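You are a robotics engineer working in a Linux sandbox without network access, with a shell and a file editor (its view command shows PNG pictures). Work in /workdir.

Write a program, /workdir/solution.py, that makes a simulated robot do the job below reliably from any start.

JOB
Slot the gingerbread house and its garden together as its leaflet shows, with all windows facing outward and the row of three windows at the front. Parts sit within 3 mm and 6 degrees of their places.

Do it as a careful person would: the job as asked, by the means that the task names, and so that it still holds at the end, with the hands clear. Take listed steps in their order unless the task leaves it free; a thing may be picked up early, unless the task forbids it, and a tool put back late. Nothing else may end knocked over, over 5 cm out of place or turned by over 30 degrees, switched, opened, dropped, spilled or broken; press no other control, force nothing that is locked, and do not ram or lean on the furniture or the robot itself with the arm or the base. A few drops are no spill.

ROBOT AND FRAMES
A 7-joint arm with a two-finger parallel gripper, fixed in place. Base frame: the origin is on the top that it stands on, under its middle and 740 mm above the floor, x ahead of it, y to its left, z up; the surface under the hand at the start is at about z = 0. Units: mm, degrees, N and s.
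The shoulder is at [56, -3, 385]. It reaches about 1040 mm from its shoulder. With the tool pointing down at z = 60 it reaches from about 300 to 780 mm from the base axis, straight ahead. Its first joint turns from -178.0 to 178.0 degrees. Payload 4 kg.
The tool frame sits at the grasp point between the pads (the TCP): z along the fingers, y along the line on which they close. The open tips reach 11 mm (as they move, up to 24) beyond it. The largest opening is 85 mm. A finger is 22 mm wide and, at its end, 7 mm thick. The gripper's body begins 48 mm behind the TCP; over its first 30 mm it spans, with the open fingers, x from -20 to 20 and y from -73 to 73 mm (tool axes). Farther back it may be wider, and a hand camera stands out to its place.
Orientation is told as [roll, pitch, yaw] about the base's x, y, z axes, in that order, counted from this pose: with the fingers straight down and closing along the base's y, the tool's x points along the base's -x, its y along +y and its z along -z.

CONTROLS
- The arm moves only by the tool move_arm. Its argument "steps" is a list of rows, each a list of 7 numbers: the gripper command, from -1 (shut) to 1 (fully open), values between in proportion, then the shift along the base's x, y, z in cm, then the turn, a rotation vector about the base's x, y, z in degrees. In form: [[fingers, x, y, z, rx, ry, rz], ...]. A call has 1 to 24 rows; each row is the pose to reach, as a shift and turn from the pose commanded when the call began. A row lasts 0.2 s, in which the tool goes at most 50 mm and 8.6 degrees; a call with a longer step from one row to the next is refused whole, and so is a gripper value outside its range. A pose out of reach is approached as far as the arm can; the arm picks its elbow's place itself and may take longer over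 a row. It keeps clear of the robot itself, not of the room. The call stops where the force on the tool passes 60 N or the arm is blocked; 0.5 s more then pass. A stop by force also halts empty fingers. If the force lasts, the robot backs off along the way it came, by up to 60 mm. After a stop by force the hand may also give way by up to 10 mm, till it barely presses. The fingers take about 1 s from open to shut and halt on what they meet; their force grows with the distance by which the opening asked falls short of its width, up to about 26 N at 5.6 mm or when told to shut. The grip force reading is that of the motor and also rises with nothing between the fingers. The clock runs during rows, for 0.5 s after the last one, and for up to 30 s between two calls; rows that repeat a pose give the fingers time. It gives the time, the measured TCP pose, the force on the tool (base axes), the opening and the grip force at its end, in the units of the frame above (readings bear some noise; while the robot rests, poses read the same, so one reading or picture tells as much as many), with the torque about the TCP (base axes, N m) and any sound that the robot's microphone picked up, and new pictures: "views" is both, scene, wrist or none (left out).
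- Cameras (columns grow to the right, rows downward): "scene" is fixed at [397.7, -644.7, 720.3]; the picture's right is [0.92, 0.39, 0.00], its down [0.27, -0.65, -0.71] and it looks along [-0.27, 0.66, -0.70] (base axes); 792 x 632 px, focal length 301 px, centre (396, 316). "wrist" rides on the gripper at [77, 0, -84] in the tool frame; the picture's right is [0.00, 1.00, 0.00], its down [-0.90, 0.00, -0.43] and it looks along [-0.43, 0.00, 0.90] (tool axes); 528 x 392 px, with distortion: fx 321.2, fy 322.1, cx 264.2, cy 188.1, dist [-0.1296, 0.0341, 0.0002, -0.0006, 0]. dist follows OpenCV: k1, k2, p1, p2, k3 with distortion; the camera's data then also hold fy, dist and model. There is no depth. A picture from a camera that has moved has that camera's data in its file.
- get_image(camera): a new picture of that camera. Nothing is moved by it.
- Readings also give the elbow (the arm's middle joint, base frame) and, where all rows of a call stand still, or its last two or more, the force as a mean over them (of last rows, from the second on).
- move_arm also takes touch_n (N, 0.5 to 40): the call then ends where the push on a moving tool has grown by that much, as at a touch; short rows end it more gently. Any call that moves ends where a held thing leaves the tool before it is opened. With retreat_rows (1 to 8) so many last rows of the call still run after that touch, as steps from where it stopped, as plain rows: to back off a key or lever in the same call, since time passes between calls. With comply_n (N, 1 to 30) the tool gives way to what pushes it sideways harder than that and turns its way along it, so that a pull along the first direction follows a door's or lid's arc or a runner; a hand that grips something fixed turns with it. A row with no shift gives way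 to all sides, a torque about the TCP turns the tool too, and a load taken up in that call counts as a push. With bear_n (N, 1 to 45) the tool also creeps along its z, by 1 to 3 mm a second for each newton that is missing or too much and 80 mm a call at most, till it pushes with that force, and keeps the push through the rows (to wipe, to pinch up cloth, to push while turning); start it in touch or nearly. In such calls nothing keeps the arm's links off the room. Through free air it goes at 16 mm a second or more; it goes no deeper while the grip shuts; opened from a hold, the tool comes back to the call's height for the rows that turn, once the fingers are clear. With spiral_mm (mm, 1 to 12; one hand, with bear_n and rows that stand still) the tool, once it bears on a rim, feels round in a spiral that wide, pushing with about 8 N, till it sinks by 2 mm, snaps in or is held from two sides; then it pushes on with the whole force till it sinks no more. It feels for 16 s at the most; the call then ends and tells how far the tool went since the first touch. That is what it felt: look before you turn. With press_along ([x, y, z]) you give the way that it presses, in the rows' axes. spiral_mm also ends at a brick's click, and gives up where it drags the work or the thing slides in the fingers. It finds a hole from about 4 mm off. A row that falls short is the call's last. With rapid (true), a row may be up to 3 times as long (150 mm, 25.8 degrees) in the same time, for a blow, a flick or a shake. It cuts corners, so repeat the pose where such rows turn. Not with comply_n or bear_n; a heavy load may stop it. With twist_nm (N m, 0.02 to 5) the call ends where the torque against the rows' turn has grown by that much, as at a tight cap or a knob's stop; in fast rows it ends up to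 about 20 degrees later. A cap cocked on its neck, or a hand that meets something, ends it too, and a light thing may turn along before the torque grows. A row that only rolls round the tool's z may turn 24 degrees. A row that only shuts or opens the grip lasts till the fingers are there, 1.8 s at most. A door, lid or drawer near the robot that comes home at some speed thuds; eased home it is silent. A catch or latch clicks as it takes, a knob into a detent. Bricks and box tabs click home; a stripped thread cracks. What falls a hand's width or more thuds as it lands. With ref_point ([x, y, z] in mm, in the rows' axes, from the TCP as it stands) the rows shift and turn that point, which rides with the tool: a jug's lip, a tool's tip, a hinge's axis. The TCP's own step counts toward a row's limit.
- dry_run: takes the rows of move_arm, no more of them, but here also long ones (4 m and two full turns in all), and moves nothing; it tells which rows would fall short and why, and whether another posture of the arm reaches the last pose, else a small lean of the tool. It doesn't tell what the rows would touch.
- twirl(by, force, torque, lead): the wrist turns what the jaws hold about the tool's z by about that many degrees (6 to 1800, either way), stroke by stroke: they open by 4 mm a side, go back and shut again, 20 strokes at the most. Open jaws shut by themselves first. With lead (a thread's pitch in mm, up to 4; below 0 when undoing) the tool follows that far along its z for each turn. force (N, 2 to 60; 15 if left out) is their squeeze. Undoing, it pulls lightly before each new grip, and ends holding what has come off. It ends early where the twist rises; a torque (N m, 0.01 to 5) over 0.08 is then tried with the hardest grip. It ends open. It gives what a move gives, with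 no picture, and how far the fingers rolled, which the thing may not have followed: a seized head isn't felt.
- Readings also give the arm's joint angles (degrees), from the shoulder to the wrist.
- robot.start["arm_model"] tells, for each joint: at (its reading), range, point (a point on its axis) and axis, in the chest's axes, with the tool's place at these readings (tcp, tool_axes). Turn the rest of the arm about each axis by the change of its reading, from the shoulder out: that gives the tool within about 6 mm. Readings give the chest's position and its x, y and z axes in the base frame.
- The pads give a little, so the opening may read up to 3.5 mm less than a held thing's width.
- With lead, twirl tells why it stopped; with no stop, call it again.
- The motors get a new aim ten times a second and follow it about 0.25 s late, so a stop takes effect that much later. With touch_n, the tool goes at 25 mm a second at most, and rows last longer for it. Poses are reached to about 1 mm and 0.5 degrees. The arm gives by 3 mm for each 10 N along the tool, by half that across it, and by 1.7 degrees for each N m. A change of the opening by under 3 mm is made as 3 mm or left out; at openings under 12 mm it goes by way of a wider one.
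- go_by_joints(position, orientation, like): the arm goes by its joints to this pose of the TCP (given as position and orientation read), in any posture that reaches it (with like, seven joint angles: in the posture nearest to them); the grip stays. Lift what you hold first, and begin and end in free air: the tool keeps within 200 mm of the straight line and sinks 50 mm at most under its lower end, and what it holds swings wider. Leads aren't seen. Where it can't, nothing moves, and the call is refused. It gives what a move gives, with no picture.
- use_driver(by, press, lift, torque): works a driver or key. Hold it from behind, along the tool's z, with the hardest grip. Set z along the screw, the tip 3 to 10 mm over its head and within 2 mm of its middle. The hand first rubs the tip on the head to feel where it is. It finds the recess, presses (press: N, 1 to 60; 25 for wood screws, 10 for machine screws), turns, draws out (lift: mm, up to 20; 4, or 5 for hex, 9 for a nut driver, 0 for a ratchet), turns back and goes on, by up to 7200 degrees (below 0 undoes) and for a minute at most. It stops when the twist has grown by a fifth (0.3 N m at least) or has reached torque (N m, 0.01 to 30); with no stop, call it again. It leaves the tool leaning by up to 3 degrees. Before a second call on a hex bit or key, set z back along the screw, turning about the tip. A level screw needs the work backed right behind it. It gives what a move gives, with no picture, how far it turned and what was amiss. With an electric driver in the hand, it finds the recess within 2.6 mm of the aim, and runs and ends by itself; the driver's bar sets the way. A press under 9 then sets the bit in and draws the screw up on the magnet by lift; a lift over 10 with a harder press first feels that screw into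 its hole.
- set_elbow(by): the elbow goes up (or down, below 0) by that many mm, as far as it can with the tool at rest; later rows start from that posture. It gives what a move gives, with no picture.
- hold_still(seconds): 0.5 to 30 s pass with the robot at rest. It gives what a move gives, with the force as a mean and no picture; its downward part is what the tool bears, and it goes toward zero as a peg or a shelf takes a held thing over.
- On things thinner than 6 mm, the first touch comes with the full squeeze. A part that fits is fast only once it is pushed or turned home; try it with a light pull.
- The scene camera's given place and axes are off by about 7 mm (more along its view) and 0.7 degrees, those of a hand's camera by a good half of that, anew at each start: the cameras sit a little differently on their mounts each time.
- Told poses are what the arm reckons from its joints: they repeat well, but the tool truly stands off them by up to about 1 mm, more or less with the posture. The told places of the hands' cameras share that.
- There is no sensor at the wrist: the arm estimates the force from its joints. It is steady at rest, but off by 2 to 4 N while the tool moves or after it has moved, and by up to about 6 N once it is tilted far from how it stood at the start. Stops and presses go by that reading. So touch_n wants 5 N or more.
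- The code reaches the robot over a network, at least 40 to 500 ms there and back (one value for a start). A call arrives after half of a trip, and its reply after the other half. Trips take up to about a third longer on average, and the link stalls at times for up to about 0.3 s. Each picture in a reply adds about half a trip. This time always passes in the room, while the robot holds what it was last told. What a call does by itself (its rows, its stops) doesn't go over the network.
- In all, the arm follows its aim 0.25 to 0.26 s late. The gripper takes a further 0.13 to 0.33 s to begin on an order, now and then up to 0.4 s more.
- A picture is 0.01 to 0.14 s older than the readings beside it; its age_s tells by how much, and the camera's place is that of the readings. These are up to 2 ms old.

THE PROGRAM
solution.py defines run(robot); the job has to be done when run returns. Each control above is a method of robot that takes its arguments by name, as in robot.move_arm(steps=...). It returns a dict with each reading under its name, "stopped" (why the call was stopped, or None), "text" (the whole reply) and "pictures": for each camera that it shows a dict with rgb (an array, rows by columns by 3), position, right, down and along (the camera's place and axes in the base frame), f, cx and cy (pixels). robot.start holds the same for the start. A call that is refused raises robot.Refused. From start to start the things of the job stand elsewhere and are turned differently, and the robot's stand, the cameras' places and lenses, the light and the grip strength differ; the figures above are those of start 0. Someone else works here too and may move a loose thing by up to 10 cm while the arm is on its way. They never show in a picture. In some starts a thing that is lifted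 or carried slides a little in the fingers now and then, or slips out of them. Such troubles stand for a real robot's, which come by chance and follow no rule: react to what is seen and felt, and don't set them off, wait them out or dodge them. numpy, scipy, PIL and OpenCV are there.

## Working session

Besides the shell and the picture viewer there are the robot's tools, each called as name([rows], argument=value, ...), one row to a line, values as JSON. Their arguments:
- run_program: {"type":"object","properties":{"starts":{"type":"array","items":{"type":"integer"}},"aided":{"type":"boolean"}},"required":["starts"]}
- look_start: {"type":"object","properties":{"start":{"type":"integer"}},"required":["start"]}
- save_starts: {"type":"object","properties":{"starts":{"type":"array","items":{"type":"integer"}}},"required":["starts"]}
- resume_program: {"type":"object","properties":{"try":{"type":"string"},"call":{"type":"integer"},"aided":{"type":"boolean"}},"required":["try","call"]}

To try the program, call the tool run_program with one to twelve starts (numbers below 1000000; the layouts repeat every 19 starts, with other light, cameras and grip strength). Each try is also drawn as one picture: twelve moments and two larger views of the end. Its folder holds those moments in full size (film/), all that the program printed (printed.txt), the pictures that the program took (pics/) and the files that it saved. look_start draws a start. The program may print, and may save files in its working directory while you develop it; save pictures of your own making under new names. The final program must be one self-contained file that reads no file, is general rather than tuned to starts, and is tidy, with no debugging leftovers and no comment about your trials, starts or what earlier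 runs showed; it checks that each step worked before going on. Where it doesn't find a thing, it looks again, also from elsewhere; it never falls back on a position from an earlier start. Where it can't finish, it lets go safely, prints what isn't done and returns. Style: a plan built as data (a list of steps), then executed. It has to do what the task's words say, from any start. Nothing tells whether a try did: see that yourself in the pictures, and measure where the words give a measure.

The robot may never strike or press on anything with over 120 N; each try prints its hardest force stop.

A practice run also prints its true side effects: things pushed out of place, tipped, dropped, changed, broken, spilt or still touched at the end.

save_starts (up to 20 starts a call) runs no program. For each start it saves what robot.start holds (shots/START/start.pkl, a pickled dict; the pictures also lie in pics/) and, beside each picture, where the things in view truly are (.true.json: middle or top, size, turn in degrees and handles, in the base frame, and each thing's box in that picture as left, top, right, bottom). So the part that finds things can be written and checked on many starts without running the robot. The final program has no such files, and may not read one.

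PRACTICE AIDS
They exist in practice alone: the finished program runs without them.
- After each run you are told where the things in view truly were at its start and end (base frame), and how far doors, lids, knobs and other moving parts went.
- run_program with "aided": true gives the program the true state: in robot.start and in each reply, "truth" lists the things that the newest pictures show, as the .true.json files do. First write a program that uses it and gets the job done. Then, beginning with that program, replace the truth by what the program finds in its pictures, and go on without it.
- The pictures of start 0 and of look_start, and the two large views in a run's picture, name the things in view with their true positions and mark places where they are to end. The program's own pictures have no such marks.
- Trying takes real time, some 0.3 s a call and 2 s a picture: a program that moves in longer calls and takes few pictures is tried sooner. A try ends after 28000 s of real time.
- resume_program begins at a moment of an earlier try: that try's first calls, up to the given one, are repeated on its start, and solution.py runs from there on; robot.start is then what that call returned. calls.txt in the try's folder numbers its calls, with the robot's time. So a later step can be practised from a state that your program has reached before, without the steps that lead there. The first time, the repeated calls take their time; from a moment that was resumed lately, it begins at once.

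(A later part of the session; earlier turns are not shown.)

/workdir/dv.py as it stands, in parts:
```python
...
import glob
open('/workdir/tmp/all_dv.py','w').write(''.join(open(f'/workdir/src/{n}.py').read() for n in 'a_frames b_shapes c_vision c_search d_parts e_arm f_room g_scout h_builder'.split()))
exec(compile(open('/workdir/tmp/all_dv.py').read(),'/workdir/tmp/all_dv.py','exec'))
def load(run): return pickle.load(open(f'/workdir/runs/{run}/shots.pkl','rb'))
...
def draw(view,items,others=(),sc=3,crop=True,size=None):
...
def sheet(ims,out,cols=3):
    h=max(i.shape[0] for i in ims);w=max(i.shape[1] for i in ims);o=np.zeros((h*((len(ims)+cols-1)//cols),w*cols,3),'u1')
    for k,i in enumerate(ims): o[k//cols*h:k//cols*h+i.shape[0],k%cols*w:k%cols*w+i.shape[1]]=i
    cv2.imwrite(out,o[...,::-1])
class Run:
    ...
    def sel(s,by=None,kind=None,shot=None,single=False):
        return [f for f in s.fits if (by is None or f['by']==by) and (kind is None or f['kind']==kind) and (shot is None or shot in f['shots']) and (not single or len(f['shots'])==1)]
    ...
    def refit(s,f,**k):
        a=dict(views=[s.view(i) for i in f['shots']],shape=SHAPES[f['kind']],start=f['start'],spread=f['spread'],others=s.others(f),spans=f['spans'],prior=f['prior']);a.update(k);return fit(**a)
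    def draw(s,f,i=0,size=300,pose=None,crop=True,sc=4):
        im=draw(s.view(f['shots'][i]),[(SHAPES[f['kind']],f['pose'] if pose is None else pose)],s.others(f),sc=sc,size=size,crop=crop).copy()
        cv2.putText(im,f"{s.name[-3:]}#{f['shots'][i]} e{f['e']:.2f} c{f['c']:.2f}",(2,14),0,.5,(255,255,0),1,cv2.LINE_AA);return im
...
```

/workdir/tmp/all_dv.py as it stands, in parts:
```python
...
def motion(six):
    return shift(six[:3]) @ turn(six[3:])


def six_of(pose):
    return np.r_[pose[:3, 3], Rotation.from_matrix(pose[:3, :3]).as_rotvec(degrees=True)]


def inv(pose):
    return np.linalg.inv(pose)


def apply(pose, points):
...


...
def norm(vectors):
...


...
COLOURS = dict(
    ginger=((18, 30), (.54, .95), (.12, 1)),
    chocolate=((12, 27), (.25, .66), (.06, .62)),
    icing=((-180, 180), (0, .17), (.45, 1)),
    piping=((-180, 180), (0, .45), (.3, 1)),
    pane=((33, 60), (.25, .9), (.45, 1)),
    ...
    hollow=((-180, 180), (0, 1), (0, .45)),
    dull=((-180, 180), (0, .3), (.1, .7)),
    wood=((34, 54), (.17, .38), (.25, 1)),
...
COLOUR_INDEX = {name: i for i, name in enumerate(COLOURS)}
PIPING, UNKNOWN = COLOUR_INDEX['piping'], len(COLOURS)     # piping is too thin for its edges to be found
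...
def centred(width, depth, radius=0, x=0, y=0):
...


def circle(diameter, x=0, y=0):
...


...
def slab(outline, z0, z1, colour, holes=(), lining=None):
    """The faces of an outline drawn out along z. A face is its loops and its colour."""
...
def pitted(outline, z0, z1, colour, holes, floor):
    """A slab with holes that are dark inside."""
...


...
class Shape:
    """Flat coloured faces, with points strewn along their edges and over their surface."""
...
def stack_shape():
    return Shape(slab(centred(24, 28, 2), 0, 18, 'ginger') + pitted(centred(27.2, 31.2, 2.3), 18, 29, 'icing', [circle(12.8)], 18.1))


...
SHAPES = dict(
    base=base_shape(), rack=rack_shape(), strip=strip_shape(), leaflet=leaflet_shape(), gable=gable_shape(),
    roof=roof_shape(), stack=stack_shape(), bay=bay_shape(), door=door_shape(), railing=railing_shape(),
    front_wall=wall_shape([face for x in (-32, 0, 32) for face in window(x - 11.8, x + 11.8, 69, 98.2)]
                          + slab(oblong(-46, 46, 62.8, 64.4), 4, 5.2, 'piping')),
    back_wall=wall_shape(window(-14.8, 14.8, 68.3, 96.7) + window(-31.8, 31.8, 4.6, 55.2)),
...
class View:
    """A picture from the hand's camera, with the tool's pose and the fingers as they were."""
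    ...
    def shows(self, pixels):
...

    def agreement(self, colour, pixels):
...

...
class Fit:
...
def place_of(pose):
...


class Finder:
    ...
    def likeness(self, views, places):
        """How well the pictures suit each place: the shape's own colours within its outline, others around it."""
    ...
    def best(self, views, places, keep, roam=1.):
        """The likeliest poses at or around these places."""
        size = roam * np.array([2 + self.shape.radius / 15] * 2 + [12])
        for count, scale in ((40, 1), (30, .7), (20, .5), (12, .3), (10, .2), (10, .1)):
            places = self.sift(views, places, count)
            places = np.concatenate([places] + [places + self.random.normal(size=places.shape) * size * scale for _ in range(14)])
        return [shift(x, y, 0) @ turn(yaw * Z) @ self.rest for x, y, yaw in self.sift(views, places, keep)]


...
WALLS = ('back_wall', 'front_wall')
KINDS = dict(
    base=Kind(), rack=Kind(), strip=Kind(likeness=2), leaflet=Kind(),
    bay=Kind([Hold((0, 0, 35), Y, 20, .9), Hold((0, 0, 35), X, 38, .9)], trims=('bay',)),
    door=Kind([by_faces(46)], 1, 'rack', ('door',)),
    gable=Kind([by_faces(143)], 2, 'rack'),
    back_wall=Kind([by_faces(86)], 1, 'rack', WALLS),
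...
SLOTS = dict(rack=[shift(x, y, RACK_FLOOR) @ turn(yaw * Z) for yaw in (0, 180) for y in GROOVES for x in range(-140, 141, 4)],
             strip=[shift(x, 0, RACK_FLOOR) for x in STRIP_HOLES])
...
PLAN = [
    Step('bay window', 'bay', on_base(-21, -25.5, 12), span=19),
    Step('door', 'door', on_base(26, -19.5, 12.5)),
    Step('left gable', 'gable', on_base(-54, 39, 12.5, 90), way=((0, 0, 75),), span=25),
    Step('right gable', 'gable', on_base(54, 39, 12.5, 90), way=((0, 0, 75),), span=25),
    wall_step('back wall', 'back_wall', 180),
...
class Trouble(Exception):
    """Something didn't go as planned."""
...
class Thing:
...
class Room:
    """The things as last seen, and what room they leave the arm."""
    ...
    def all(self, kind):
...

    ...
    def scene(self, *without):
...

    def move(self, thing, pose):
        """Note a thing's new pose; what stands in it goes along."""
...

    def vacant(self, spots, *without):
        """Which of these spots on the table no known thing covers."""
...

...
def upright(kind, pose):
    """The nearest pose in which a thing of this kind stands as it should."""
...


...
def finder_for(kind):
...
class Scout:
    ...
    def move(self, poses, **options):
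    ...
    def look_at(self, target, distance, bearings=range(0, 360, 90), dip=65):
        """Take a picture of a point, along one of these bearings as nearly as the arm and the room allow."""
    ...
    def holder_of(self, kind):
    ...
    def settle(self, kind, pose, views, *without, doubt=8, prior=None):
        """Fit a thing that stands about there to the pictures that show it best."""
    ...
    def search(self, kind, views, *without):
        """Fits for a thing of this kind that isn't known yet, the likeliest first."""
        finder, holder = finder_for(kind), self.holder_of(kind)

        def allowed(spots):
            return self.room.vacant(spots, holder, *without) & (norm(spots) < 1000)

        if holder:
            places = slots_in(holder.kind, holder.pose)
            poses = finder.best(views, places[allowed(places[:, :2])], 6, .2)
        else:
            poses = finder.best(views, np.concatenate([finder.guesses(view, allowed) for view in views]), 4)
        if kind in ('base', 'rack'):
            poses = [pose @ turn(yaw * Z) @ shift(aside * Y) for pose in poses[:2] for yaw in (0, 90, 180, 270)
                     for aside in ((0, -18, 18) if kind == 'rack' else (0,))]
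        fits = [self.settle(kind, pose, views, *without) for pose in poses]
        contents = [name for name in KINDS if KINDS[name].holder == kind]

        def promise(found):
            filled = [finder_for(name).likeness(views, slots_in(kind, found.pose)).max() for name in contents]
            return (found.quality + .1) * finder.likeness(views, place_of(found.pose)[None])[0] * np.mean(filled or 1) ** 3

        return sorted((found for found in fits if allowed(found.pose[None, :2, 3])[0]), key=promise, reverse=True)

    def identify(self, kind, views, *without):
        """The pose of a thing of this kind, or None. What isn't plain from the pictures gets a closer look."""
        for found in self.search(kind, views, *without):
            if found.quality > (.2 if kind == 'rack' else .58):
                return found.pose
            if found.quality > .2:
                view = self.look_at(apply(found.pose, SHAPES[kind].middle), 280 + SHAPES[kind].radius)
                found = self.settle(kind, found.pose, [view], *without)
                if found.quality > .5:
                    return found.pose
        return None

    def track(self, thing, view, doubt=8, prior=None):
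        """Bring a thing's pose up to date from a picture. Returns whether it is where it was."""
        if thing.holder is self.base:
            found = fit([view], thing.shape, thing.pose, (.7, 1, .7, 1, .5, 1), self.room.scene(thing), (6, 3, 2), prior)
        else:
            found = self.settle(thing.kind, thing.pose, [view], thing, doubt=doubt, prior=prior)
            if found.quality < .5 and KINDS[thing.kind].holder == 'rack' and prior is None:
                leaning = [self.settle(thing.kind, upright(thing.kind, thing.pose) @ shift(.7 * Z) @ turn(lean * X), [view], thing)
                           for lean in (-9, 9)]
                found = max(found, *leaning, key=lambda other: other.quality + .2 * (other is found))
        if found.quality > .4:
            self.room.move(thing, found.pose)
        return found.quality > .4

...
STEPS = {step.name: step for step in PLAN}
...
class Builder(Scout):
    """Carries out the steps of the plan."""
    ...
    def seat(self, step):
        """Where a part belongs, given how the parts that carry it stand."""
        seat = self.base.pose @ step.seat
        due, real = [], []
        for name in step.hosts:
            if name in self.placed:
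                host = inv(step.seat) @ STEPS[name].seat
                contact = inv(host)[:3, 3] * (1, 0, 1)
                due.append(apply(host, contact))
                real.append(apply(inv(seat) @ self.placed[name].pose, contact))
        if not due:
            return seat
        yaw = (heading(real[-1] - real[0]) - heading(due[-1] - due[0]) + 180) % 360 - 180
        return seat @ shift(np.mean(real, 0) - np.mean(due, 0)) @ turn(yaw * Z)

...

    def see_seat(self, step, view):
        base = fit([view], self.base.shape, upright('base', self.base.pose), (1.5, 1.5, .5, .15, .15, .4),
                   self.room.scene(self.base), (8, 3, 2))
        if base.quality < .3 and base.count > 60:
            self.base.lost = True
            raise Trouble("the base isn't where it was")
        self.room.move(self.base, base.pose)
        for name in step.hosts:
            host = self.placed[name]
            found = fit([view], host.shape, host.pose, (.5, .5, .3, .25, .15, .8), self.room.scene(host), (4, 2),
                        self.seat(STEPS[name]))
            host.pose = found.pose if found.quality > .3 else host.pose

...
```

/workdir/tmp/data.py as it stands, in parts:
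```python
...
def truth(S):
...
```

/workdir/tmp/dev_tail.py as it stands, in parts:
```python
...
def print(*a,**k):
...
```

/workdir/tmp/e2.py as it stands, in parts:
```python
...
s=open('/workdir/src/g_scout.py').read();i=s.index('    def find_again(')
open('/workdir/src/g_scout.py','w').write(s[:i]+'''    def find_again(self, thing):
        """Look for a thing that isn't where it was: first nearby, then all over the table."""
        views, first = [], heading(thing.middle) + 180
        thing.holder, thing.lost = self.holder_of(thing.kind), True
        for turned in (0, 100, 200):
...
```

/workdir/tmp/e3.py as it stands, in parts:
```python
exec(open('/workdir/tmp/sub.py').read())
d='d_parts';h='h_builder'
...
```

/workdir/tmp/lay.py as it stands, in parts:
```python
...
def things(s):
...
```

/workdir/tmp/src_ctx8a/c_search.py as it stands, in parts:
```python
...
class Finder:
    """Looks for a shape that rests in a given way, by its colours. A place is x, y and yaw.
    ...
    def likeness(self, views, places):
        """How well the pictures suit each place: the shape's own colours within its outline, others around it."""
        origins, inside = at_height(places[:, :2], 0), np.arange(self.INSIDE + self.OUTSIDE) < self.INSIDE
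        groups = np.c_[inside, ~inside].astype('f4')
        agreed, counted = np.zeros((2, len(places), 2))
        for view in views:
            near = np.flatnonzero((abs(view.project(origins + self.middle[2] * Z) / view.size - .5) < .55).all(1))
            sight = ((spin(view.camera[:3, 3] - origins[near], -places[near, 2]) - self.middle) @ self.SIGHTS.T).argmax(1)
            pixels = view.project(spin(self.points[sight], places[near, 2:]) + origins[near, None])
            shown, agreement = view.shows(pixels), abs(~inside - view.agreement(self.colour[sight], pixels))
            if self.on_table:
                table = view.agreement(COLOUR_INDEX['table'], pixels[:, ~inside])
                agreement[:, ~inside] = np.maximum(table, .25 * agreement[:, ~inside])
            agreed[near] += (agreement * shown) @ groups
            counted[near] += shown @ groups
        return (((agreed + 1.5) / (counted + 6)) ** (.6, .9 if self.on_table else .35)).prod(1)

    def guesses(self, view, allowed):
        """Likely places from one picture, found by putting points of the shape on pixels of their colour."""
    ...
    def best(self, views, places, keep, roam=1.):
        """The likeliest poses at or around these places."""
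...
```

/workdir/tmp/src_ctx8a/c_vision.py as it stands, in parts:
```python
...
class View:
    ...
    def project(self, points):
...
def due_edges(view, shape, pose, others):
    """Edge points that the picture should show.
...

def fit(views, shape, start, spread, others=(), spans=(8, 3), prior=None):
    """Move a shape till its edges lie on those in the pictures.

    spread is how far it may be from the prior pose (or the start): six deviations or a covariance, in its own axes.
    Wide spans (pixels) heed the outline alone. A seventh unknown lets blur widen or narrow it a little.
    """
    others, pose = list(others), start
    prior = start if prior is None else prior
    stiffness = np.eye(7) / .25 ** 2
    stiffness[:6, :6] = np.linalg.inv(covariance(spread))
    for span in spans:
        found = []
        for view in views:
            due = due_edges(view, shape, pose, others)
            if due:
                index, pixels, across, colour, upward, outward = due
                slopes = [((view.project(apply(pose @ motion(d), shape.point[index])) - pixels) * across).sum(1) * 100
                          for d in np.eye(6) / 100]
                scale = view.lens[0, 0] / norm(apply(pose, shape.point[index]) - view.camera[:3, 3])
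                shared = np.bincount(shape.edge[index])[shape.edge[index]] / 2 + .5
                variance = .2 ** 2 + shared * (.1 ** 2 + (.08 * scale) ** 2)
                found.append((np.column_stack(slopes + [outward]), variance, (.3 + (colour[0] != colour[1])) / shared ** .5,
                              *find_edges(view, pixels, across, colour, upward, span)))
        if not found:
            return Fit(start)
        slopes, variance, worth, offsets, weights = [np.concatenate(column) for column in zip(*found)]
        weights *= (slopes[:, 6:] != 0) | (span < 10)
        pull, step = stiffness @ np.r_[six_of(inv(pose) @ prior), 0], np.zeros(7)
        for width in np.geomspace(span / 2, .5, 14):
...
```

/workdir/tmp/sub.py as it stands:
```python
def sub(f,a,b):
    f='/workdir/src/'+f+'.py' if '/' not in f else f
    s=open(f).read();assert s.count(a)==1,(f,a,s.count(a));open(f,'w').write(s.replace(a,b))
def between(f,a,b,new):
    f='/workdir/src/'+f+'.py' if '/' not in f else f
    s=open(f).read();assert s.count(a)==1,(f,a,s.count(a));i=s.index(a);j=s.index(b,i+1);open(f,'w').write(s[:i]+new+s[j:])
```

```bash
cd /workdir; grep -n -B6 "squeeze 0.7 \(15.8\|22.5\)" runs/019_*/dev.txt runs/021_*/dev.txt runs/023_*/dev.txt | cut -c1-170; cat > tmp/e1.py <<'E'
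exec(open('/workdir/tmp/sub.py').read())
sub('c_vision',"def fit(views, shape, start, spread, others=(), spans=(8, 3), prior=None):","def fit(views, shape, start, spread, others=(), spans=(8, 3), prior=None, riders=()):")
sub('c_vision',"""    Wide spans (pixels) heed the outline alone. A seventh unknown lets blur widen or narrow it a little.
""","""    Wide spans (pixels) heed the outline alone. A seventh unknown lets blur widen or narrow it a little.
    riders are (shape, pose) pairs that move with it as one body.
""")
between('c_vision',"        found = []\n        for view in views:\n            due = due_edges","                variance =","""        found, bodies = [], [(shape, pose)] + [(rider, pose @ inv(start) @ place) for rider, place in riders]
        for view, (body, place) in product(views, bodies):
            due = due_edges(view, body, place, others + [other for other in bodies if other[1] is not place])
            if due:
                index, pixels, across, colour, upward, outward = due
                points = apply(inv(pose) @ place, body.point[index])
                slopes = [((view.project(apply(pose @ motion(d), points)) - pixels) * across).sum(1) * 100 for d in np.eye(6) / 100]
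                scale = view.lens[0, 0] / norm(apply(pose, points) - view.camera[:3, 3])
                shared = np.bincount(body.edge[index])[body.edge[index]] / 2 + .5
""")
E
python tmp/e1.py; sed -n '/^def fit/,/^def hunt/p' src/c_vision.py | head -32
cat > tmp/t2.py <<'E'
exec(open('/workdir/dv.py').read())
# replay see_seat with joint fits
for n in sys.argv[1:]:
    R=Run(n);F=R.fits;names=list(R.snap);print('==',n)
    log=pickle.load(open(f'/workdir/runs/{n}/log.pkl','rb'))
    callof={l[2]['shot']:i for i,l in enumerate(log) if 'shot' in l[2]}
    for k,name in enumerate(names):
        step=STEPS[name]
        if not step.hosts or not any(x in name for x in os.environ.get('K','roof stack pot').split()): continue
        sn=R.snap[name];c0=sn['call'];c1=R.snap[names[k+1]]['call'] if k+1<len(names) else 1e9
        base=sn['things'][0][1].copy();rel={h:(sn['things'][i][0],inv(base)@sn['things'][i][1]) for h,i in sn['placed'].items()};b0=base.copy()
        line=''
        for f in R.sel('see_seat','base'):
            if not c0<=callof[f['shots'][0]]<c1: continue
            v=R.view(f['shots'][0]);placedpos=[apply(f['start']@r,[0,0,0]) for _,r in rel.values()]
            loose=[(SHAPES[kk],p) for kk,p in f['others'] if min(norm(p[:3,3]-q) for q in placedpos)>3]
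            up=upright('base',base)
            g=fit([v],SHAPES['base'],up,(1.5,1.5,.5,.15,.15,.4),loose+[(SHAPES[kk],up@r) for h,(kk,r) in rel.items() if h not in step.hosts],(8,3,2),None,[(SHAPES[rel[h][0]],up@rel[h][1]) for h in step.hosts])
            base=g.pose;qs=[]
            for h in step.hosts:
                kk,r=rel[h];o=loose+[(SHAPES['base'],base)]+[(SHAPES[k2],base@r2) for h2,(k2,r2) in rel.items() if h2!=h]
                e=fit([v],SHAPES[kk],base@r,(.5,.5,.3,.25,.15,.8),o,(4,2),base@STEPS[h].seat if not STEPS[h].hosts else None);qs.append(e.quality)
                if e.quality>.3: rel[h]=(kk,inv(base)@e.pose)
            line+=f" {g.edges*100:.0f}/"+','.join(f'{q*100:.0f}' for q in qs)+f"({norm((base-b0)[:3,3]):.1f})"
        print(name[:8],line[:200])
E
export OMP_NUM_THREADS=1; (python tmp/t2.py 023_start19 023_start37 023_start31 > tmp/l1.txt 2>&1 &  python tmp/t2.py 023_start21 023_start29 023_start36 > tmp/l2.txt 2>&1; wait); cat tmp/l1.txt tmp/l2.txt
```

```text
runs/019_start6/dev.txt-458-[749|299|1607] search railing 0.49[333,-383,-136] 0.41[331,-382,37] 0.29[347,-372,31] 0.1s
runs/019_start6/dev.txt-459-[767|305|1638] search railing 0.65[332,-382,-134] 0.65[331,-383,46] 0.42[322,-391,-133] 0.2s
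runs/019_start6/dev.txt-460-[771|306|1664]   track raili0.67/121 [ 1.5  -0.45  0.05  0.22 -0.2  -0.04]
runs/019_start6/dev.txt-461-[772|307|1666]   track raili0.50/114 [ 1.9  -0.01  0.2  -0.16  0.08 -0.88]
runs/019_start6/dev.txt-462-[773|308|1668]   track raili0.52/111 [ 0.3   1.19  0.37  0.3   0.12 -1.81]
runs/019_start6/dev.txt-463-[774|309|1669]   track raili0.55/113 [ 0.21  0.44  0.8   0.58  0.06 -2.14]
runs/019_start6/dev.txt:464:[775|309|1672]   squeeze 0.7 22.5 7.4 tilt 10 8
--
runs/023_start32/dev.txt-331-[437|181|870]   sits 1 views [ 0.11  0.52 -0.88  0.22 -0.01 -0.08]
runs/023_start32/dev.txt-332-[437|181|870] PLACED trunk trunk0.86/97 [ 0.11  0.52 -0.88  0.22 -0.01 -0.08]
runs/023_start32/dev.txt-333-[437|181|870] choose crown [ 207.05 -389.7    40.68] 0.2s
runs/023_start32/dev.txt-334-[440|182|874]   track crown0.80/65 [-0.68 -1.02  0.12 -0.22 -0.02 -0.67]
runs/023_start32/dev.txt-335-[443|183|881]   track crown0.91/79 [ 0.61  0.39 -0.39 -0.1  -0.16  1.28]
runs/023_start32/dev.txt-336-[444|184|884]   track crown0.98/103 [-0.22 -0.68  0.19 -0.94  0.11 -1.28]
runs/023_start32/dev.txt:337:[445|184|886]   squeeze 0.7 15.8 8.0 tilt 10 8
def fit(views, shape, start, spread, others=(), spans=(8, 3), prior=None, riders=()):
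    """Move a shape till its edges lie on those in the pictures.

    spread is how far it may be from the prior pose (or the start): six deviations or a covariance, in its own axes.
    Wide spans (pixels) heed the outline alone. A seventh unknown lets blur widen or narrow it a little.
    riders are (shape, pose) pairs that move with it as one body.
    """
    others, pose = list(others), start
    prior = start if prior is None else prior
    stiffness = np.eye(7) / .25 ** 2
    stiffness[:6, :6] = np.linalg.inv(covariance(spread))
    for span in spans:
        found, bodies = [], [(shape, pose)] + [(rider, pose @ inv(start) @ place) for rider, place in riders]
        for view, (body, place) in product(views, bodies):
            due = due_edges(view, body, place, others + [other for other in bodies if other[1] is not place])
            if due:
                index, pixels, across, colour, upward, outward = due
                points = apply(inv(pose) @ place, body.point[index])
                slopes = [((view.project(apply(pose @ motion(d), points)) - pixels) * across).sum(1) * 100 for d in np.eye(6) / 100]
                scale = view.lens[0, 0] / norm(apply(pose, points) - view.camera[:3, 3])
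                shared = np.bincount(body.edge[index])[body.edge[index]] / 2 + .5
                variance = .2 ** 2 + shared * (.1 ** 2 + (.08 * scale) ** 2)
                found.append((np.column_stack(slopes + [outward]), variance, (.3 + (colour[0] != colour[1])) / shared ** .5,
                              *find_edges(view, pixels, across, colour, upward, span)))
        if not found:
            return Fit(start)
        slopes, variance, worth, offsets, weights = [np.concatenate(column) for column in zip(*found)]
        weights *= (slopes[:, 6:] != 0) | (span < 10)
        pull, step = stiffness @ np.r_[six_of(inv(pose) @ prior), 0], np.zeros(7)
        for width in np.geomspace(span / 2, .5, 14):
            miss = offsets - (slopes @ step)[:, None]
            belief = weights / (1 + (miss / width) ** 2 / 3) ** 3
== 023_start19
back roo  90/73,87(0.4) 87/79,83(0.5) 88/76,85(0.7) 91/83,90(0.7) 91/81,86(0.8) 93/87,89(0.6) 90/81,87(0.6) 91/85,85(0.5) 76/65,57(2.4) 80/57,51(1.0) 74/33,64(2.3) 82/70,80(0.9)
front ro 
left sta  88/66(0.8) 91/60(1.1) 89/64(1.2) 89/62(1.1) 84/70(0.6)
right st  88/68(0.9) 88/68(0.7) 80/74(0.5)
left pot  88/79(0.8) 93/90(1.0) 83/80(0.3)
right po  84/73(0.6) 85/88(0.9) 85/89(0.2)
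== 023_start37
back roo  91/84,87(0.5) 92/89,87(0.4) 94/87,86(0.6) 94/85,90(0.6) 93/86,90(0.6) 93/88,86(0.5) 94/86,89(0.8) 94/86,90(0.7) 93/87,87(0.6)
front ro  83/76,90(5.0) 79/74,33(5.1) 80/81,39(5.0) 82/81,42(5.0) 90/79,75(4.8)
left sta  99/99(0.5) 99/100(0.8) 97/97(0.8) 95/55(0.9)
right st  97/98(0.5) 98/100(0.3) 97/95(0.5) 99/98(0.4) 98/89(0.5) 91/85(0.5)
left pot  95/90(0.2) 96/94(0.5) 94/88(0.4)
right po  91/91(0.7) 91/92(0.4) 92/91(0.3) 91/92(0.3) 99/98(0.6)
== 023_start31
back roo  94/74,85(0.4) 92/76,81(0.4) 91/73,81(0.4) 90/75,80(0.4) 91/73,81(0.4) 90/77,75(0.4)
front ro  89/65,83(0.5) 89/76,86(0.7) 88/76,81(0.8) 84/58,75(0.8)
left sta  93/94(0.8) 95/100(0.9) 95/84(0.5) 81/62(1.1)
right st  89/64(0.4) 88/47(0.5) 92/65(0.7) 80/82(0.4)
left pot  91/85(0.5) 90/87(1.0) 84/87(0.6)
right po  86/76(0.6) 92/91(0.5) 94/89(0.4) 85/94(0.5)
== 023_start21
back roo  87/73,92(1.2) 93/77,90(1.3) 94/81,90(1.5) 79/73,82(1.0) 89/69,87(2.1) 88/71,87(1.7) 90/73,87(1.4) 88/71,87(1.9) 91/81,73(2.2)
front ro  92/72,76(1.2) 91/78,92(1.7) 91/79,89(1.4) 91/81,90(1.5) 90/74,88(1.7) 86/68,72(1.8)
left sta  97/98(0.8) 99/100(0.9) 98/99(1.0) 88/73(0.1)
right st  94/76(1.1) 95/74(0.9) 85/60(0.5)
left pot  90/72(0.6) 95/86(0.5) 95/87(0.5) 96/93(0.5) 93/83(0.6) 96/96(0.7) 94/83(0.5) 91/88(0.6)
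right po  88/79(0.3) 92/89(0.4) 92/92(0.4)
== 023_start29
back roo  79/68,71(0.7) 78/72,62(1.0) 78/67,70(0.7) 78/67,67(0.8) 73/73,62(1.0) 79/68,70(0.6) 77/76,64(0.7) 92/82,68(1.0)
front ro  89/71,81(0.9) 76/63,78(0.9) 79/79,75(1.0) 79/71,72(1.1) 85/74,79(1.1)
left sta  94/69(0.8) 94/71(0.8) 95/58(1.1) 92/60(0.6) 94/68(0.8) 82/53(0.6)
right st  84/78(0.6) 85/67(0.4) 83/64(0.2) 86/70(0.3) 81/47(0.7)
left pot  94/89(1.1) 94/86(1.1) 94/86(0.9) 94/86(1.2) 84/85(0.4)
right po  82/52(0.4) 87/74(0.4) 86/73(0.4) 86/95(0.8)
== 023_start36
back roo  94/78,88(0.9) 91/75,86(0.3) 90/89,78(1.1)
front ro  92/67,73(0.6) 92/71,92(0.7) 93/80,91(0.4) 92/77,89(0.4) 86/67,78(0.6)
left sta  96/76(0.2) 99/73(0.5) 84/46(0.6)
right st  91/95(0.3) 97/61(0.7) 85/49(0.8)
left pot  78/62(0.4) 89/79(1.7) 84/74(0.9) 90/82(0.9) 90/82(0.6) 87/90(1.1)
right po  88/72(0.7) 95/91(0.3) 95/91(0.5) 95/91(0.3) 82/83(0.2)
```

```bash
cd /workdir; cat > tmp/e1.py <<'E'
exec(open('/workdir/tmp/sub.py').read())
between('h_builder',"    def see_seat(self, step, view):","        for name in step.hosts:\n            host = self.placed[name]",'''    def see_seat(self, step, view):
        """Bring the base and the step's hosts up to date: first as one body, then one by one."""
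        hosts = [self.placed[name] for name in step.hosts]
        self.room.move(self.base, upright('base', self.base.pose))
        base = fit([view], self.base.shape, self.base.pose, (1.5, 1.5, .5, .15, .15, .4), self.room.scene(self.base, *hosts),
                   (8, 3, 2), riders=[(host.shape, host.pose) for host in hosts])
        if base.edges < .45 and base.count > 60:
            self.base.lost = True
            raise Trouble("the base isn't where it was")
        self.room.move(self.base, base.pose)
''')
sub('h_builder',"        for name in step.hosts:\n            host = self.placed[name]\n","        for name, host in zip(step.hosts, hosts):\n")
E
python tmp/e1.py; cat tmp/data.py | head -30; for s in 24 34 35; do grep -h "search \(stack\|bay\)" runs/023_start$s/dev.txt | cut -c1-150; done
cat > tmp/t1.py <<'E'
exec(open('/workdir/dv.py').read())
ims=[]
for n in ('023_start24','023_start34'):
    R=Run(n);F=[f for f in R.sel('settle','stack') if f['q']>.3]
    F1=[f for f in F if len(f['shots'])==1][:3];F4=sorted([f for f in F if len(f['shots'])>1],key=lambda f:-f['q'])
    ims+=[R.draw(f,size=260,sc=8) for f in F1]+[R.draw(F4[-1 if len(F4)<4 else 3],i,size=260,sc=8) for i in range(3)]
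sheet(ims,'/workdir/tmp/o.png',6)
E
python tmp/t1.py
```

```text
exec(open('/workdir/dv.py').read())
RUNS=['014_start%d'%s for s in (0,3,4,7,10,13)]+['015_start%d'%s for s in (16,18,9)]
KIND={'gingerbread base':'base','gingerbread gable':'gable','gingerbread front wall':'front_wall','gingerbread back wall':'back_wall','gingerbread roof':'roof','chimney stack':'stack','wafer chimney pot':'pot','biscuit railing':'railing','iced biscuit door':'door','gingerbread bay window':'bay','tree trunk biscuit':'trunk','tree crown biscuit':'crown','liquorice lamp post':'lamp'}
def truth(S):
    d={}
    for s in S:
        T=s['truth'];T=T['things'] if isinstance(T,dict) else T
        for t in T: d[t['name'],tuple(t['centre'])]=t
    out=[]
    for t in d.values():
        k=KIND.get(t['name'],'pillar_box' if 'pillar' in t['name'] or 'post box' in t['name'] else t['name'])
        p=P(*t['centre'][:2],t['foot_top_z'][0],t['yaw'])
        out.append((k,p@shift(0,2,0) if k=='roof' else p))
    return out
def calib(S,mount,B):
    for spans in ((20,10,4),(4,2)):
        V=[View(s,mount) for s in S];obs=[]
        for v in V:
            f=fit([v],SHAPES['base'],B,[9,9,9,2,2,2],spans=spans)
            if f.quality>.5 and f.count>250: obs.append((v.tool,inv(v.camera)@f.pose,f.spread+np.diag([.3,.3,.3,.1,.1,.06])**2))
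        def res(p): return np.array([np.linalg.solve(np.linalg.cholesky(c),six_of(inv(B@motion(p[6:]))@T@mount@motion(p[:6])@o)) for T,o,c in obs])
        r=least_squares(lambda p:np.r_[res(p).ravel(),p[:6]/[6,6,6,1,1,1],(B@motion(p[6:]))[2,3]/1],np.zeros(12));mount=mount@motion(r.x[:6]);B=B@motion(r.x[6:])
    return mount,B,len(obs),res(0*r.x).std(0)
[64|19|135] search bay 0.67[-1,719,-146] 0.44[-1,719,34] 0.28[-3,721,-165] 1.1s
[64|19|135] search stack 0.58[-5,635,143] 0.61[-116,733,32] 0.55[-4,635,-37] 1.0s
[67|20|170] search stack 0.55[-4,635,-37] 0.54[-5,635,143] 0.36[-4,635,-138] 1.0s
[137|42|306] search stack 0.55[-5,635,143] 0.51[-4,635,-37] 0.29[-5,635,32] 1.7s
[69|19|126] search bay 0.48[654,-23,-41] 0.47[654,-23,139] 0.14[650,-28,-69] 1.2s
[73|20|159] search stack 0.56[610,-79,-56] 0.56[609,-79,124] 0.54[764,34,-87] 1.1s
[82|23|174] search stack 0.56[610,-79,-56] 0.55[609,-79,124] 0.43[609,-77,32] 1.0s
[155|45|301] search stack 0.57[610,-78,125] 0.56[610,-78,-56] 0.40[609,-77,34] 1.9s
[69|19|129] search bay 0.11[866,123,50] 0.07[599,-173,-139] 0.07[867,126,-143] 1.1s
[130|37|264] search bay 0.05[873,142,111] 0.06[867,127,-117] 0.03[873,138,-171] 1.9s
```

View /workdir/tmp/o.png

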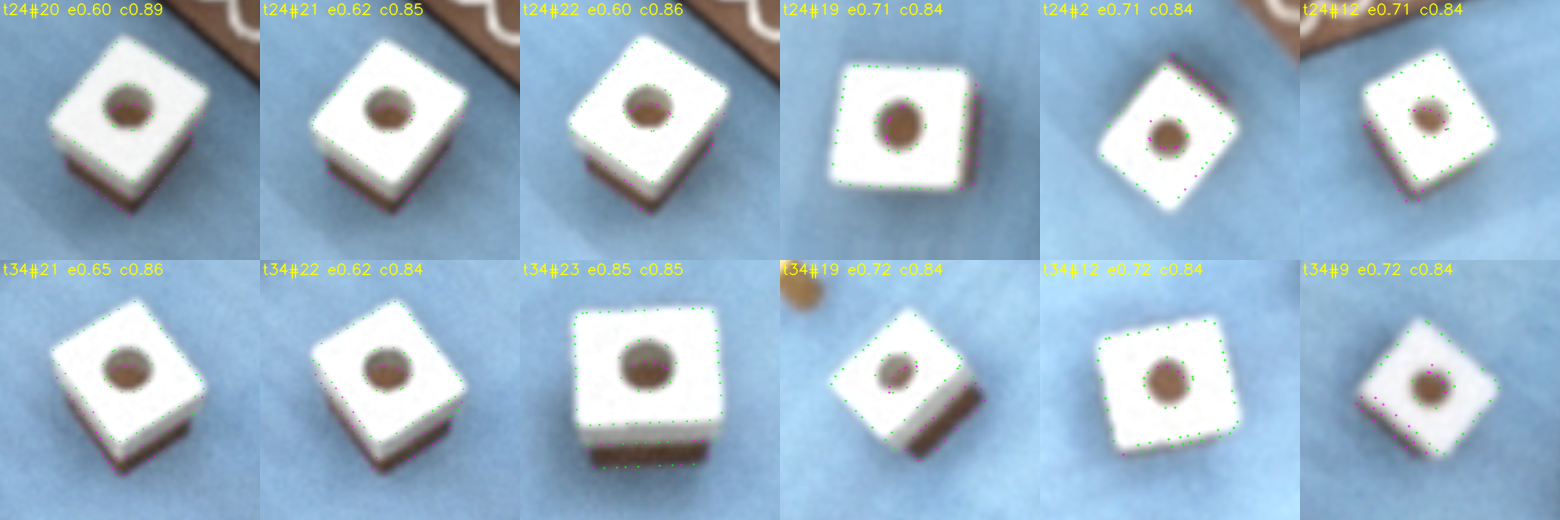

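```bash
cd /workdir; cat > tmp/t3.py <<'E'
exec(open('/workdir/tmp/data.py').read())
import collections
def addcol(**k):
    global UNKNOWN
    COLOURS.update(k);COLOUR_INDEX.clear();COLOUR_INDEX.update({n:i for i,n in enumerate(COLOURS)});UNKNOWN=len(COLOURS)
addcol(crust=((8,32),(.25,.95),(.06,1)),shade=((-180,180),(0,.5),(.1,.7)))
cap=centred(27.2,31.2,2.3);body=centred(24,28,2)
M=dict(old=SHAPES['stack'],
 a=Shape(slab(body,0,18,'crust')+pitted(cap,18,29,'icing',[circle(12.8)],18.1)),
 b=Shape(slab(body,0,18,'crust')+slab(cap,18,29,'icing',[circle(12.8)],'shade')),
 c=Shape(slab(body,0,18,'crust')+slab(cap,18,29,'icing',[circle(12.8)],'hollow')),
 d=Shape(slab(body,0,18,'hollow')+slab(cap,18,29,'icing',[circle(12.8)],'shade')))
Q=collections.defaultdict(list)
for n in sys.argv[1:]:
    R=Run(n);T=[p for k,p in truth(R.S[:19]) if k=='stack'];seen=collections.Counter()
    for f in R.sel(kind='stack'):
        if f['spans']==(10,4,2): continue
        cls=f['by']+str(min(2,len(f['shots'])))
        if f['by']=='settle':
            e=min([six_of(inv(p)@f['pose']) for p in T],key=lambda e:norm(e[:2]));y=abs((e[5]+90)%180-90)
            cls+='T' if norm(e[:2])<4 and y<10 else 'yaw' if norm(e[:2])<6 else 'F'
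        seen[cls]+=1
        if seen[cls]>14: continue
        Q[cls].append([R.refit(f,shape=s).quality for s in M.values()])
        if len(R._v)>40: R._v.clear()
for k in sorted(Q):
    a=np.array(Q[k]);print(f'{k:12s}',len(a),*[f'{m}:'+'/'.join(f'{x*100:.0f}' for x in np.percentile(a[:,i],(0,10,50,100))) for i,m in enumerate(M)])
E
export OMP_NUM_THREADS=1; (python tmp/t3.py 023_start{24,34,19,21,29} > tmp/l1.txt 2>&1 &  python tmp/t3.py 023_start{31,32,36,37} 019_start3 > tmp/l2.txt 2>&1; wait); cat tmp/l1.txt; echo; cat tmp/l2.txt
```

```text
see_held1    37 old:10/79/88/99 a:10/81/90/99 b:11/88/95/99 c:10/88/95/99 d:10/80/93/99
see_placed1  6 old:70/72/79/90 a:71/74/81/90 b:83/84/89/92 c:71/73/81/89 d:80/82/87/94
see_seat1    26 old:53/74/86/92 a:58/72/84/95 b:68/74/87/95 c:61/73/85/95 d:66/72/83/95
settle1T     48 old:44/45/83/97 a:63/65/91/99 b:64/67/92/100 c:64/67/92/100 d:77/81/96/100
settle1yaw   7 old:26/27/30/40 a:36/36/37/40 b:37/38/40/43 c:37/38/40/43 d:44/45/50/52
settle2T     31 old:48/54/56/79 a:50/59/75/89 b:50/58/76/91 c:51/58/73/91 d:71/74/85/93
settle2yaw   17 old:21/32/40/46 a:20/33/43/59 b:21/31/44/53 c:21/30/43/56 d:29/37/51/65

see_held1    50 old:65/82/90/96 a:72/83/92/97 b:86/90/96/100 c:77/87/96/100 d:61/74/94/99
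see_placed1  8 old:64/68/75/85 a:70/71/76/89 b:81/82/88/95 c:68/69/74/91 d:80/81/84/93
see_seat1    35 old:62/73/85/94 a:63/77/85/94 b:78/80/88/95 c:64/78/87/95 d:52/76/84/95
settle1T     56 old:47/65/87/99 a:62/83/92/100 b:59/82/93/100 c:59/82/93/100 d:72/87/95/100
settle2T     24 old:45/51/68/78 a:62/65/80/90 b:60/67/78/91 c:60/63/76/89 d:73/78/86/93
settle2yaw   16 old:25/33/47/53 a:25/35/54/70 b:25/30/53/67 c:24/30/52/69 d:36/53/57/86
```

```bash
cd /workdir; sed -i "s/^addcol(crust.*/addcol(crust=((8,32),(.25,.95),(.06,1)),crust2=((-30,32),(.18,.95),(0,1)),crust3=((-10,32),(.15,.95),(0,1)),shade=((-180,180),(0,.5),(.1,.7)))/; s/^ a=Shape.*/ a=Shape(slab(body,0,18,'crust2')+slab(cap,18,29,'icing',[circle(12.8)],'shade')),/; s/^ c=Shape.*/ c=Shape(slab(body,0,18,'crust3')+slab(cap,18,29,'icing',[circle(12.8)],'shade')),/" tmp/t3.py
export OMP_NUM_THREADS=1; (python tmp/t3.py 023_start{24,34,19,21,29} > tmp/l1.txt 2>&1 &  python tmp/t3.py 023_start{31,32,36,37} 019_start3 > tmp/l2.txt 2>&1; wait); cat tmp/l1.txt; echo; cat tmp/l2.txt
cat > tmp/t1.py <<'E'
exec(open('/workdir/tmp/data.py').read())
R=Run('023_start35');T=[p for k,p in truth(R.S[:19]) if k=='bay'][0];ims=[]
fd=finder_for('bay')
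for i in range(19):
    v=R.view(i);p=v.project(apply(T,SHAPES['bay'].middle))
    if v.shows(p[None])[0] and (abs(p/v.size-.5)<.5).all():
        f=fit([v],SHAPES['bay'],T,(3,3,.3,.4,.2,3),(),(6,3,2));im=draw(v,[(SHAPES['bay'],f.pose)],sc=8,size=260).copy()
        cv2.putText(im,f'#{i} q{f.quality:.2f} L{fd.likeness([v],place_of(f.pose)[None])[0]:.2f}',(2,14),0,.5,(255,255,0),1);ims.append(im);last=i
sheet(ims,'/workdir/tmp/o.png',6)
E
python tmp/t1.py
```

```text
see_held1    37 old:10/79/88/99 a:11/88/96/99 b:11/88/95/99 c:12/88/96/99 d:10/80/93/99
see_placed1  6 old:70/72/79/90 a:85/86/91/94 b:83/84/89/92 c:85/87/91/95 d:80/82/87/94
see_seat1    26 old:53/74/86/92 a:69/74/87/95 b:68/74/87/95 c:72/79/87/95 d:66/72/83/95
settle1T     48 old:44/45/83/97 a:70/75/94/100 b:64/67/92/100 c:73/77/95/100 d:77/81/96/100
settle1yaw   7 old:26/27/30/40 a:40/41/42/44 b:37/38/40/43 c:39/40/43/47 d:44/45/50/52
settle2T     31 old:48/54/56/79 a:56/65/81/92 b:50/58/76/91 c:59/67/83/92 d:71/74/85/93
settle2yaw   17 old:21/32/40/46 a:23/32/47/60 b:21/31/44/53 c:23/32/47/63 d:29/37/51/65

see_held1    50 old:65/82/90/96 a:87/90/96/100 b:86/90/96/100 c:87/90/96/100 d:61/74/94/99
see_placed1  8 old:64/68/75/85 a:83/84/90/96 b:81/82/88/95 c:83/84/90/96 d:80/81/84/93
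see_seat1    35 old:62/73/85/94 a:78/81/88/95 b:78/80/88/95 c:78/81/89/95 d:52/76/84/95
settle1T     56 old:47/65/87/99 a:70/84/94/100 b:59/82/93/100 c:66/84/95/100 d:72/87/95/100
settle2T     24 old:45/51/68/78 a:56/70/81/93 b:60/67/78/91 c:57/72/82/93 d:73/78/86/93
settle2yaw   16 old:25/33/47/53 a:27/30/55/68 b:25/30/53/67 c:27/32/55/69 d:36/53/57/86
```

View /workdir/tmp/o.png

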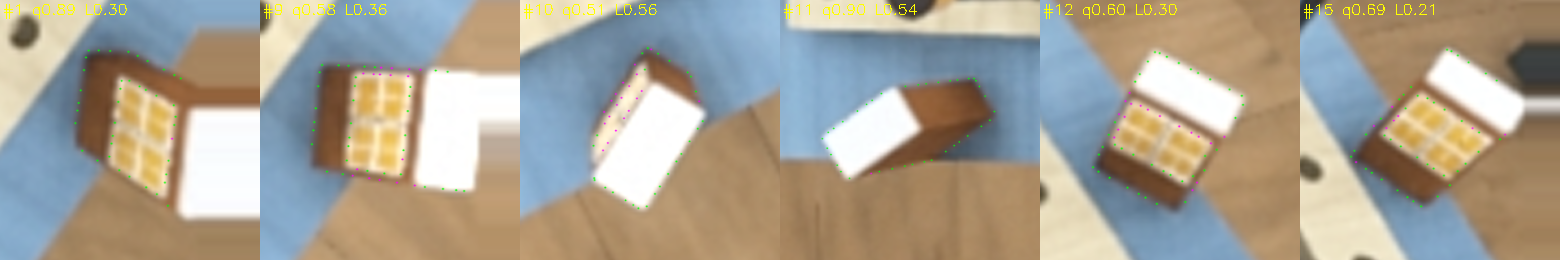

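```bash
cd /workdir; cat > tmp/e1.py <<'E'
exec(open('/workdir/tmp/sub.py').read())
sub('b_shapes',"    chocolate=((12, 27)","    crust=((-10, 32), (.15, .95), (0, 1)),\n    chocolate=((12, 27)")
sub('b_shapes',"    dull=((-180, 180)","    shade=((-180, 180), (0, .5), (.1, .7)),\n    dull=((-180, 180)")
sub('b_shapes',"""Shape(slab(centred(24, 28, 2), 0, 18, 'ginger') + pitted(centred(27.2, 31.2, 2.3), 18, 29, 'icing', [circle(12.8)], 18.1))""","""Shape(slab(centred(24, 28, 2), 0, 18, 'crust') + slab(centred(27.2, 31.2, 2.3), 18, 29, 'icing', [circle(12.8)], 'shade'))""")
E
python tmp/e1.py
cat > tmp/sb.py <<'E'
# search benchmark: sb.py part(0/1) [variant]
exec(open('/workdir/tmp/data.py').read())
class Fake:
    def __init__(s,st): s.start=st
names=sorted(n.split('/')[-2] for n in glob.glob('/workdir/runs/*/fits.pkl') if n.split('/')[-2][:3] in os.environ.get('B','018 019 020 023').split())
if len(sys.argv)>2: exec(open(sys.argv[2]).read())
for name in names[int(sys.argv[1])::2]:
    c=f'/workdir/tmp/cache/{name}.pkl'
    if not os.path.exists(c):
        r=Run(name);n=sorted({f['shots'][0] for f in r.fits if f['by']=='calibrate'});cal=[f for f in r.fits if f['by']=='calibrate']
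        pickle.dump(([r.S[i] for i in n],r.mount,upright('base',cal[-1]['start']),truth(r.S[:len(n)+1])),open(c,'wb'));del r
    S,mount,B,T=pickle.load(open(c,'rb'));V=[View(s,mount) for s in S];t0=time.process_time()
    st=pickle.load(open(f"/workdir/shots/{int(name.split('start')[1])%19}/start.pkl",'rb'))
    b=Builder(Fake(st));b.mount=mount;b.base=Thing('base',B);b.room.things.append(b.base);b.room.floor=0;line=name[:3]+name[9:].rjust(3)+': '
    for kind in ['leaflet']*2+sorted(['rack','strip']+[s.kind for s in PLAN],key=lambda kind: -SHAPES[kind].radius - 1000 * (kind in SLOTS)):
        F=b.search(kind,V)
        def good(f):
            e=min([six_of(inv(p)@f.pose) for k,p in T if k==kind or (k in WALLS and kind in WALLS)],key=lambda e:norm(e[:2]),default=None)
            return f.quality>.4 if e is None or sum(k==kind for k,p in T)<sum(s.kind==kind for s in PLAN) else norm(e[:2])<4 and (kind in('pot','pillar_box','lamp') or abs((e[5]+90)%180-90)<8)
        if kind not in('leaflet','rack'):
            k=next((i for i,f in enumerate(F) if good(f)),None)
            if k!=0 or F[0].quality<.58: line+=f"{kind[:5]} "+' '.join(f"{'*' if good(f) else ''}{f.quality*100:.0f}" for f in F[:(3 if k is None else k+1)])+(' MISS' if k is None else '')+' | '
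            if k is None: continue
        else: k=0
        if F: b.room.things.append(Thing(kind,F[k].pose,b.holder_of(kind)))
    print(line,f'{time.process_time()-t0:.0f}s',flush=True)
E
mkdir -p tmp/cache; cat > tmp/sb.sh <<'E'
export OMP_NUM_THREADS=1; cd /workdir
python tmp/sb.py 0 $1 > tmp/l1.txt 2>&1 & sleep 1; python tmp/sb.py 1 $1 > tmp/l2.txt 2>&1; wait; sort tmp/l1.txt tmp/l2.txt
E
time bash tmp/sb.sh
```

```text
018  1:  26s
018  2:  26s
018  5:  27s
018  8: back_ *58 | pot *57 |  25s
019  3: pot *56 | pot *55 |  26s
019  4:  26s
019  6:  24s
019  7:  27s
019  8: pot *54 |  25s
019  9: bay *58 |  27s
019 10:  27s
019 11: bay *55 | pot *51 |  26s
020 12:  28s
020 14:  27s
020 15: bay *49 |  26s
023 19:  27s
023 21:  25s
023 24: pot *53 |  26s
023 29:  25s
023 31:  26s
023 32: bay *58 |  25s
023 34: bay *48 | pot *52 |  25s
023 35: bay 38 8 5 MISS |  25s
023 36:  26s
023 37:  26s
real	5m56.997s
user	11m18.916s
sys	0m4.663s
```

```bash
cd /workdir; cat > tmp/t1.py <<'E'
exec(open('/workdir/tmp/data.py').read())
src=open('/workdir/src/c_search.py').read()
S,mount,B,T=pickle.load(open('/workdir/tmp/cache/023_start35.pkl','rb'));V=[View(s,mount) for s in S]
Tb=[p for k,p in T if k=='bay'][0];R=Run('023_start35');room=Room(None);room.things=[Thing(k,p) for k,p in R.things]
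print([k for k,p in R.things],place_of(Tb))
old="agreement[:, ~inside] = np.maximum(table, .25 * agreement[:, ~inside])"
for nm,new in (('old',old),('.6',old.replace('.25','.6')),('adapt',"agreement[:, ~inside] = np.maximum(table, np.clip(3 * table.mean(1, keepdims=True), .25, .8) * agreement[:, ~inside])")):
    exec(src.replace(old,new))
    for seed in range(3):
        fd=Finder(SHAPES['bay'],np.eye(4));fd.random=np.random.default_rng(seed)
        allowed=lambda s:room.vacant(s)&(norm(s)<1000)
        G=np.concatenate([fd.guesses(v,allowed) for v in V]);near=norm(G[:,:2]-Tb[:2,3])<15
        L=fd.likeness(V,G);best=fd.best(V,G,8)
        print(nm,'true L',fd.likeness(V,place_of(Tb)[None]).round(2),'near',near.sum(),'rank',np.sort(np.argsort(np.argsort(-L))[near])[:3],[(int(norm((p-Tb)[:2,3])),round(float(fd.likeness(V,place_of(p)[None])[0]),2)) for p in best])
E
python tmp/t1.py
```

```text
['base', 'leaflet', 'leaflet', 'rack', 'strip', 'gable', 'gable', 'front_wall', 'back_wall', 'roof', 'roof', 'lamp', 'trunk', 'crown', 'door'] [771. 284. -13.]
old true L [0.45] near 4 rank [19 50 59] [(177, 0.62), (1436, 0.62), (1287, 0.61), (173, 0.58), (175, 0.56), (486, 0.54), (1509, 0.53), (479, 0.53)]
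old true L [0.45] near 7 rank [10 27 50] [(176, 0.63), (1428, 0.62), (1283, 0.62), (174, 0.58), (1405, 0.56), (188, 0.56), (176, 0.55), (173, 0.55)]
old true L [0.45] near 6 rank [13 27 56] [(1009, 0.63), (1284, 0.62), (176, 0.62), (1424, 0.62), (182, 0.57), (486, 0.55), (177, 0.55), (1428, 0.53)]
.6 true L [0.55] near 8 rank [ 3  8 16] [(177, 0.64), (1284, 0.63), (1432, 0.62), (181, 0.6), (176, 0.6), (177, 0.6), (5, 0.59), (189, 0.58)]
.6 true L [0.55] near 7 rank [ 4 21 33] [(176, 0.65), (1284, 0.63), (995, 0.62), (175, 0.61), (5, 0.61), (188, 0.6), (173, 0.59), (181, 0.59)]
.6 true L [0.55] near 8 rank [ 2  3 25] [(1423, 0.65), (178, 0.64), (1284, 0.63), (182, 0.61), (4, 0.6), (178, 0.6), (1110, 0.57), (488, 0.57)]
adapt true L [0.56] near 8 rank [ 1  7 28] [(5, 0.66), (177, 0.65), (181, 0.64), (1113, 0.63), (536, 0.62), (301, 0.62), (709, 0.61), (178, 0.61)]
adapt true L [0.56] near 8 rank [ 3 14 39] [(6, 0.66), (177, 0.65), (1111, 0.63), (541, 0.62), (176, 0.62), (712, 0.61), (180, 0.61), (172, 0.6)]
adapt true L [0.56] near 11 rank [0 3 9] [(4, 0.65), (176, 0.65), (176, 0.65), (1104, 0.64), (176, 0.61), (1278, 0.6), (479, 0.6), (1120, 0.6)]
```

```bash
cd /workdir; cat > tmp/e1.py <<'E'
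exec(open('/workdir/tmp/sub.py').read())
sub('c_search',"""                agreement[:, ~inside] = np.maximum(table, .25 * agreement[:, ~inside])""",
"""                at_edge = np.clip(3 * table.mean(1, keepdims=True), .25, .8)    # the floor may show beside it
                agreement[:, ~inside] = np.maximum(table, at_edge * agreement[:, ~inside])""")
sub('c_search',"((40, 1), (30, .7), (20, .5), (12, .3), (10, .2), (10, .1))","((48, 1), (36, .7), (26, .5), (18, .3), (16, .2), (14, .1))")
sub('g_scout',"for view in views]), 4)","for view in views]), 12 if KINDS[kind].holds else 4)")
between('g_scout',"        for found in self.search(kind, views, *without):\n            if found.quality > (.2","    def track",'''        doubtful = []
        for found in self.search(kind, views, *without):
            if found.quality > (.2 if kind == 'rack' else .58):
                return found.pose
            if found.quality > .2 and len(doubtful) < 4:
                view = self.look_at(apply(found.pose, SHAPES[kind].middle), 280 + SHAPES[kind].radius)
                doubtful.append(self.settle(kind, found.pose, [view], *without))
                if doubtful[-1].quality > .55:
                    break
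        found = max(doubtful, key=lambda found: found.quality, default=Fit(None))
        return found.pose if found.quality > .42 else None

''')
E
python tmp/e1.py; time bash tmp/sb.sh
```

```text
018  1:  32s
018  2: pot *58 |  31s
018  5:  31s
018  8: pot *57 |  29s
019  3:  29s
019  4:  28s
019  6:  28s
019  7:  30s
019  8: pot *56 |  28s
019  9:  29s
019 10: back_ *57 |  29s
019 11: bay *55 | pot *49 |  29s
020 12:  30s
020 14:  29s
020 15: bay *49 |  29s
023 19:  29s
023 21:  29s
023 24: pot *57 | pot *54 |  29s
023 29:  30s
023 31:  30s
023 32: bay *57 | pot *57 | pot *52 |  30s
023 34: bay *48 | pot *53 | pot *55 |  30s
023 35:  31s
023 36:  31s
023 37:  31s
real	6m43.672s
user	12m47.798s
sys	0m1.652s
```

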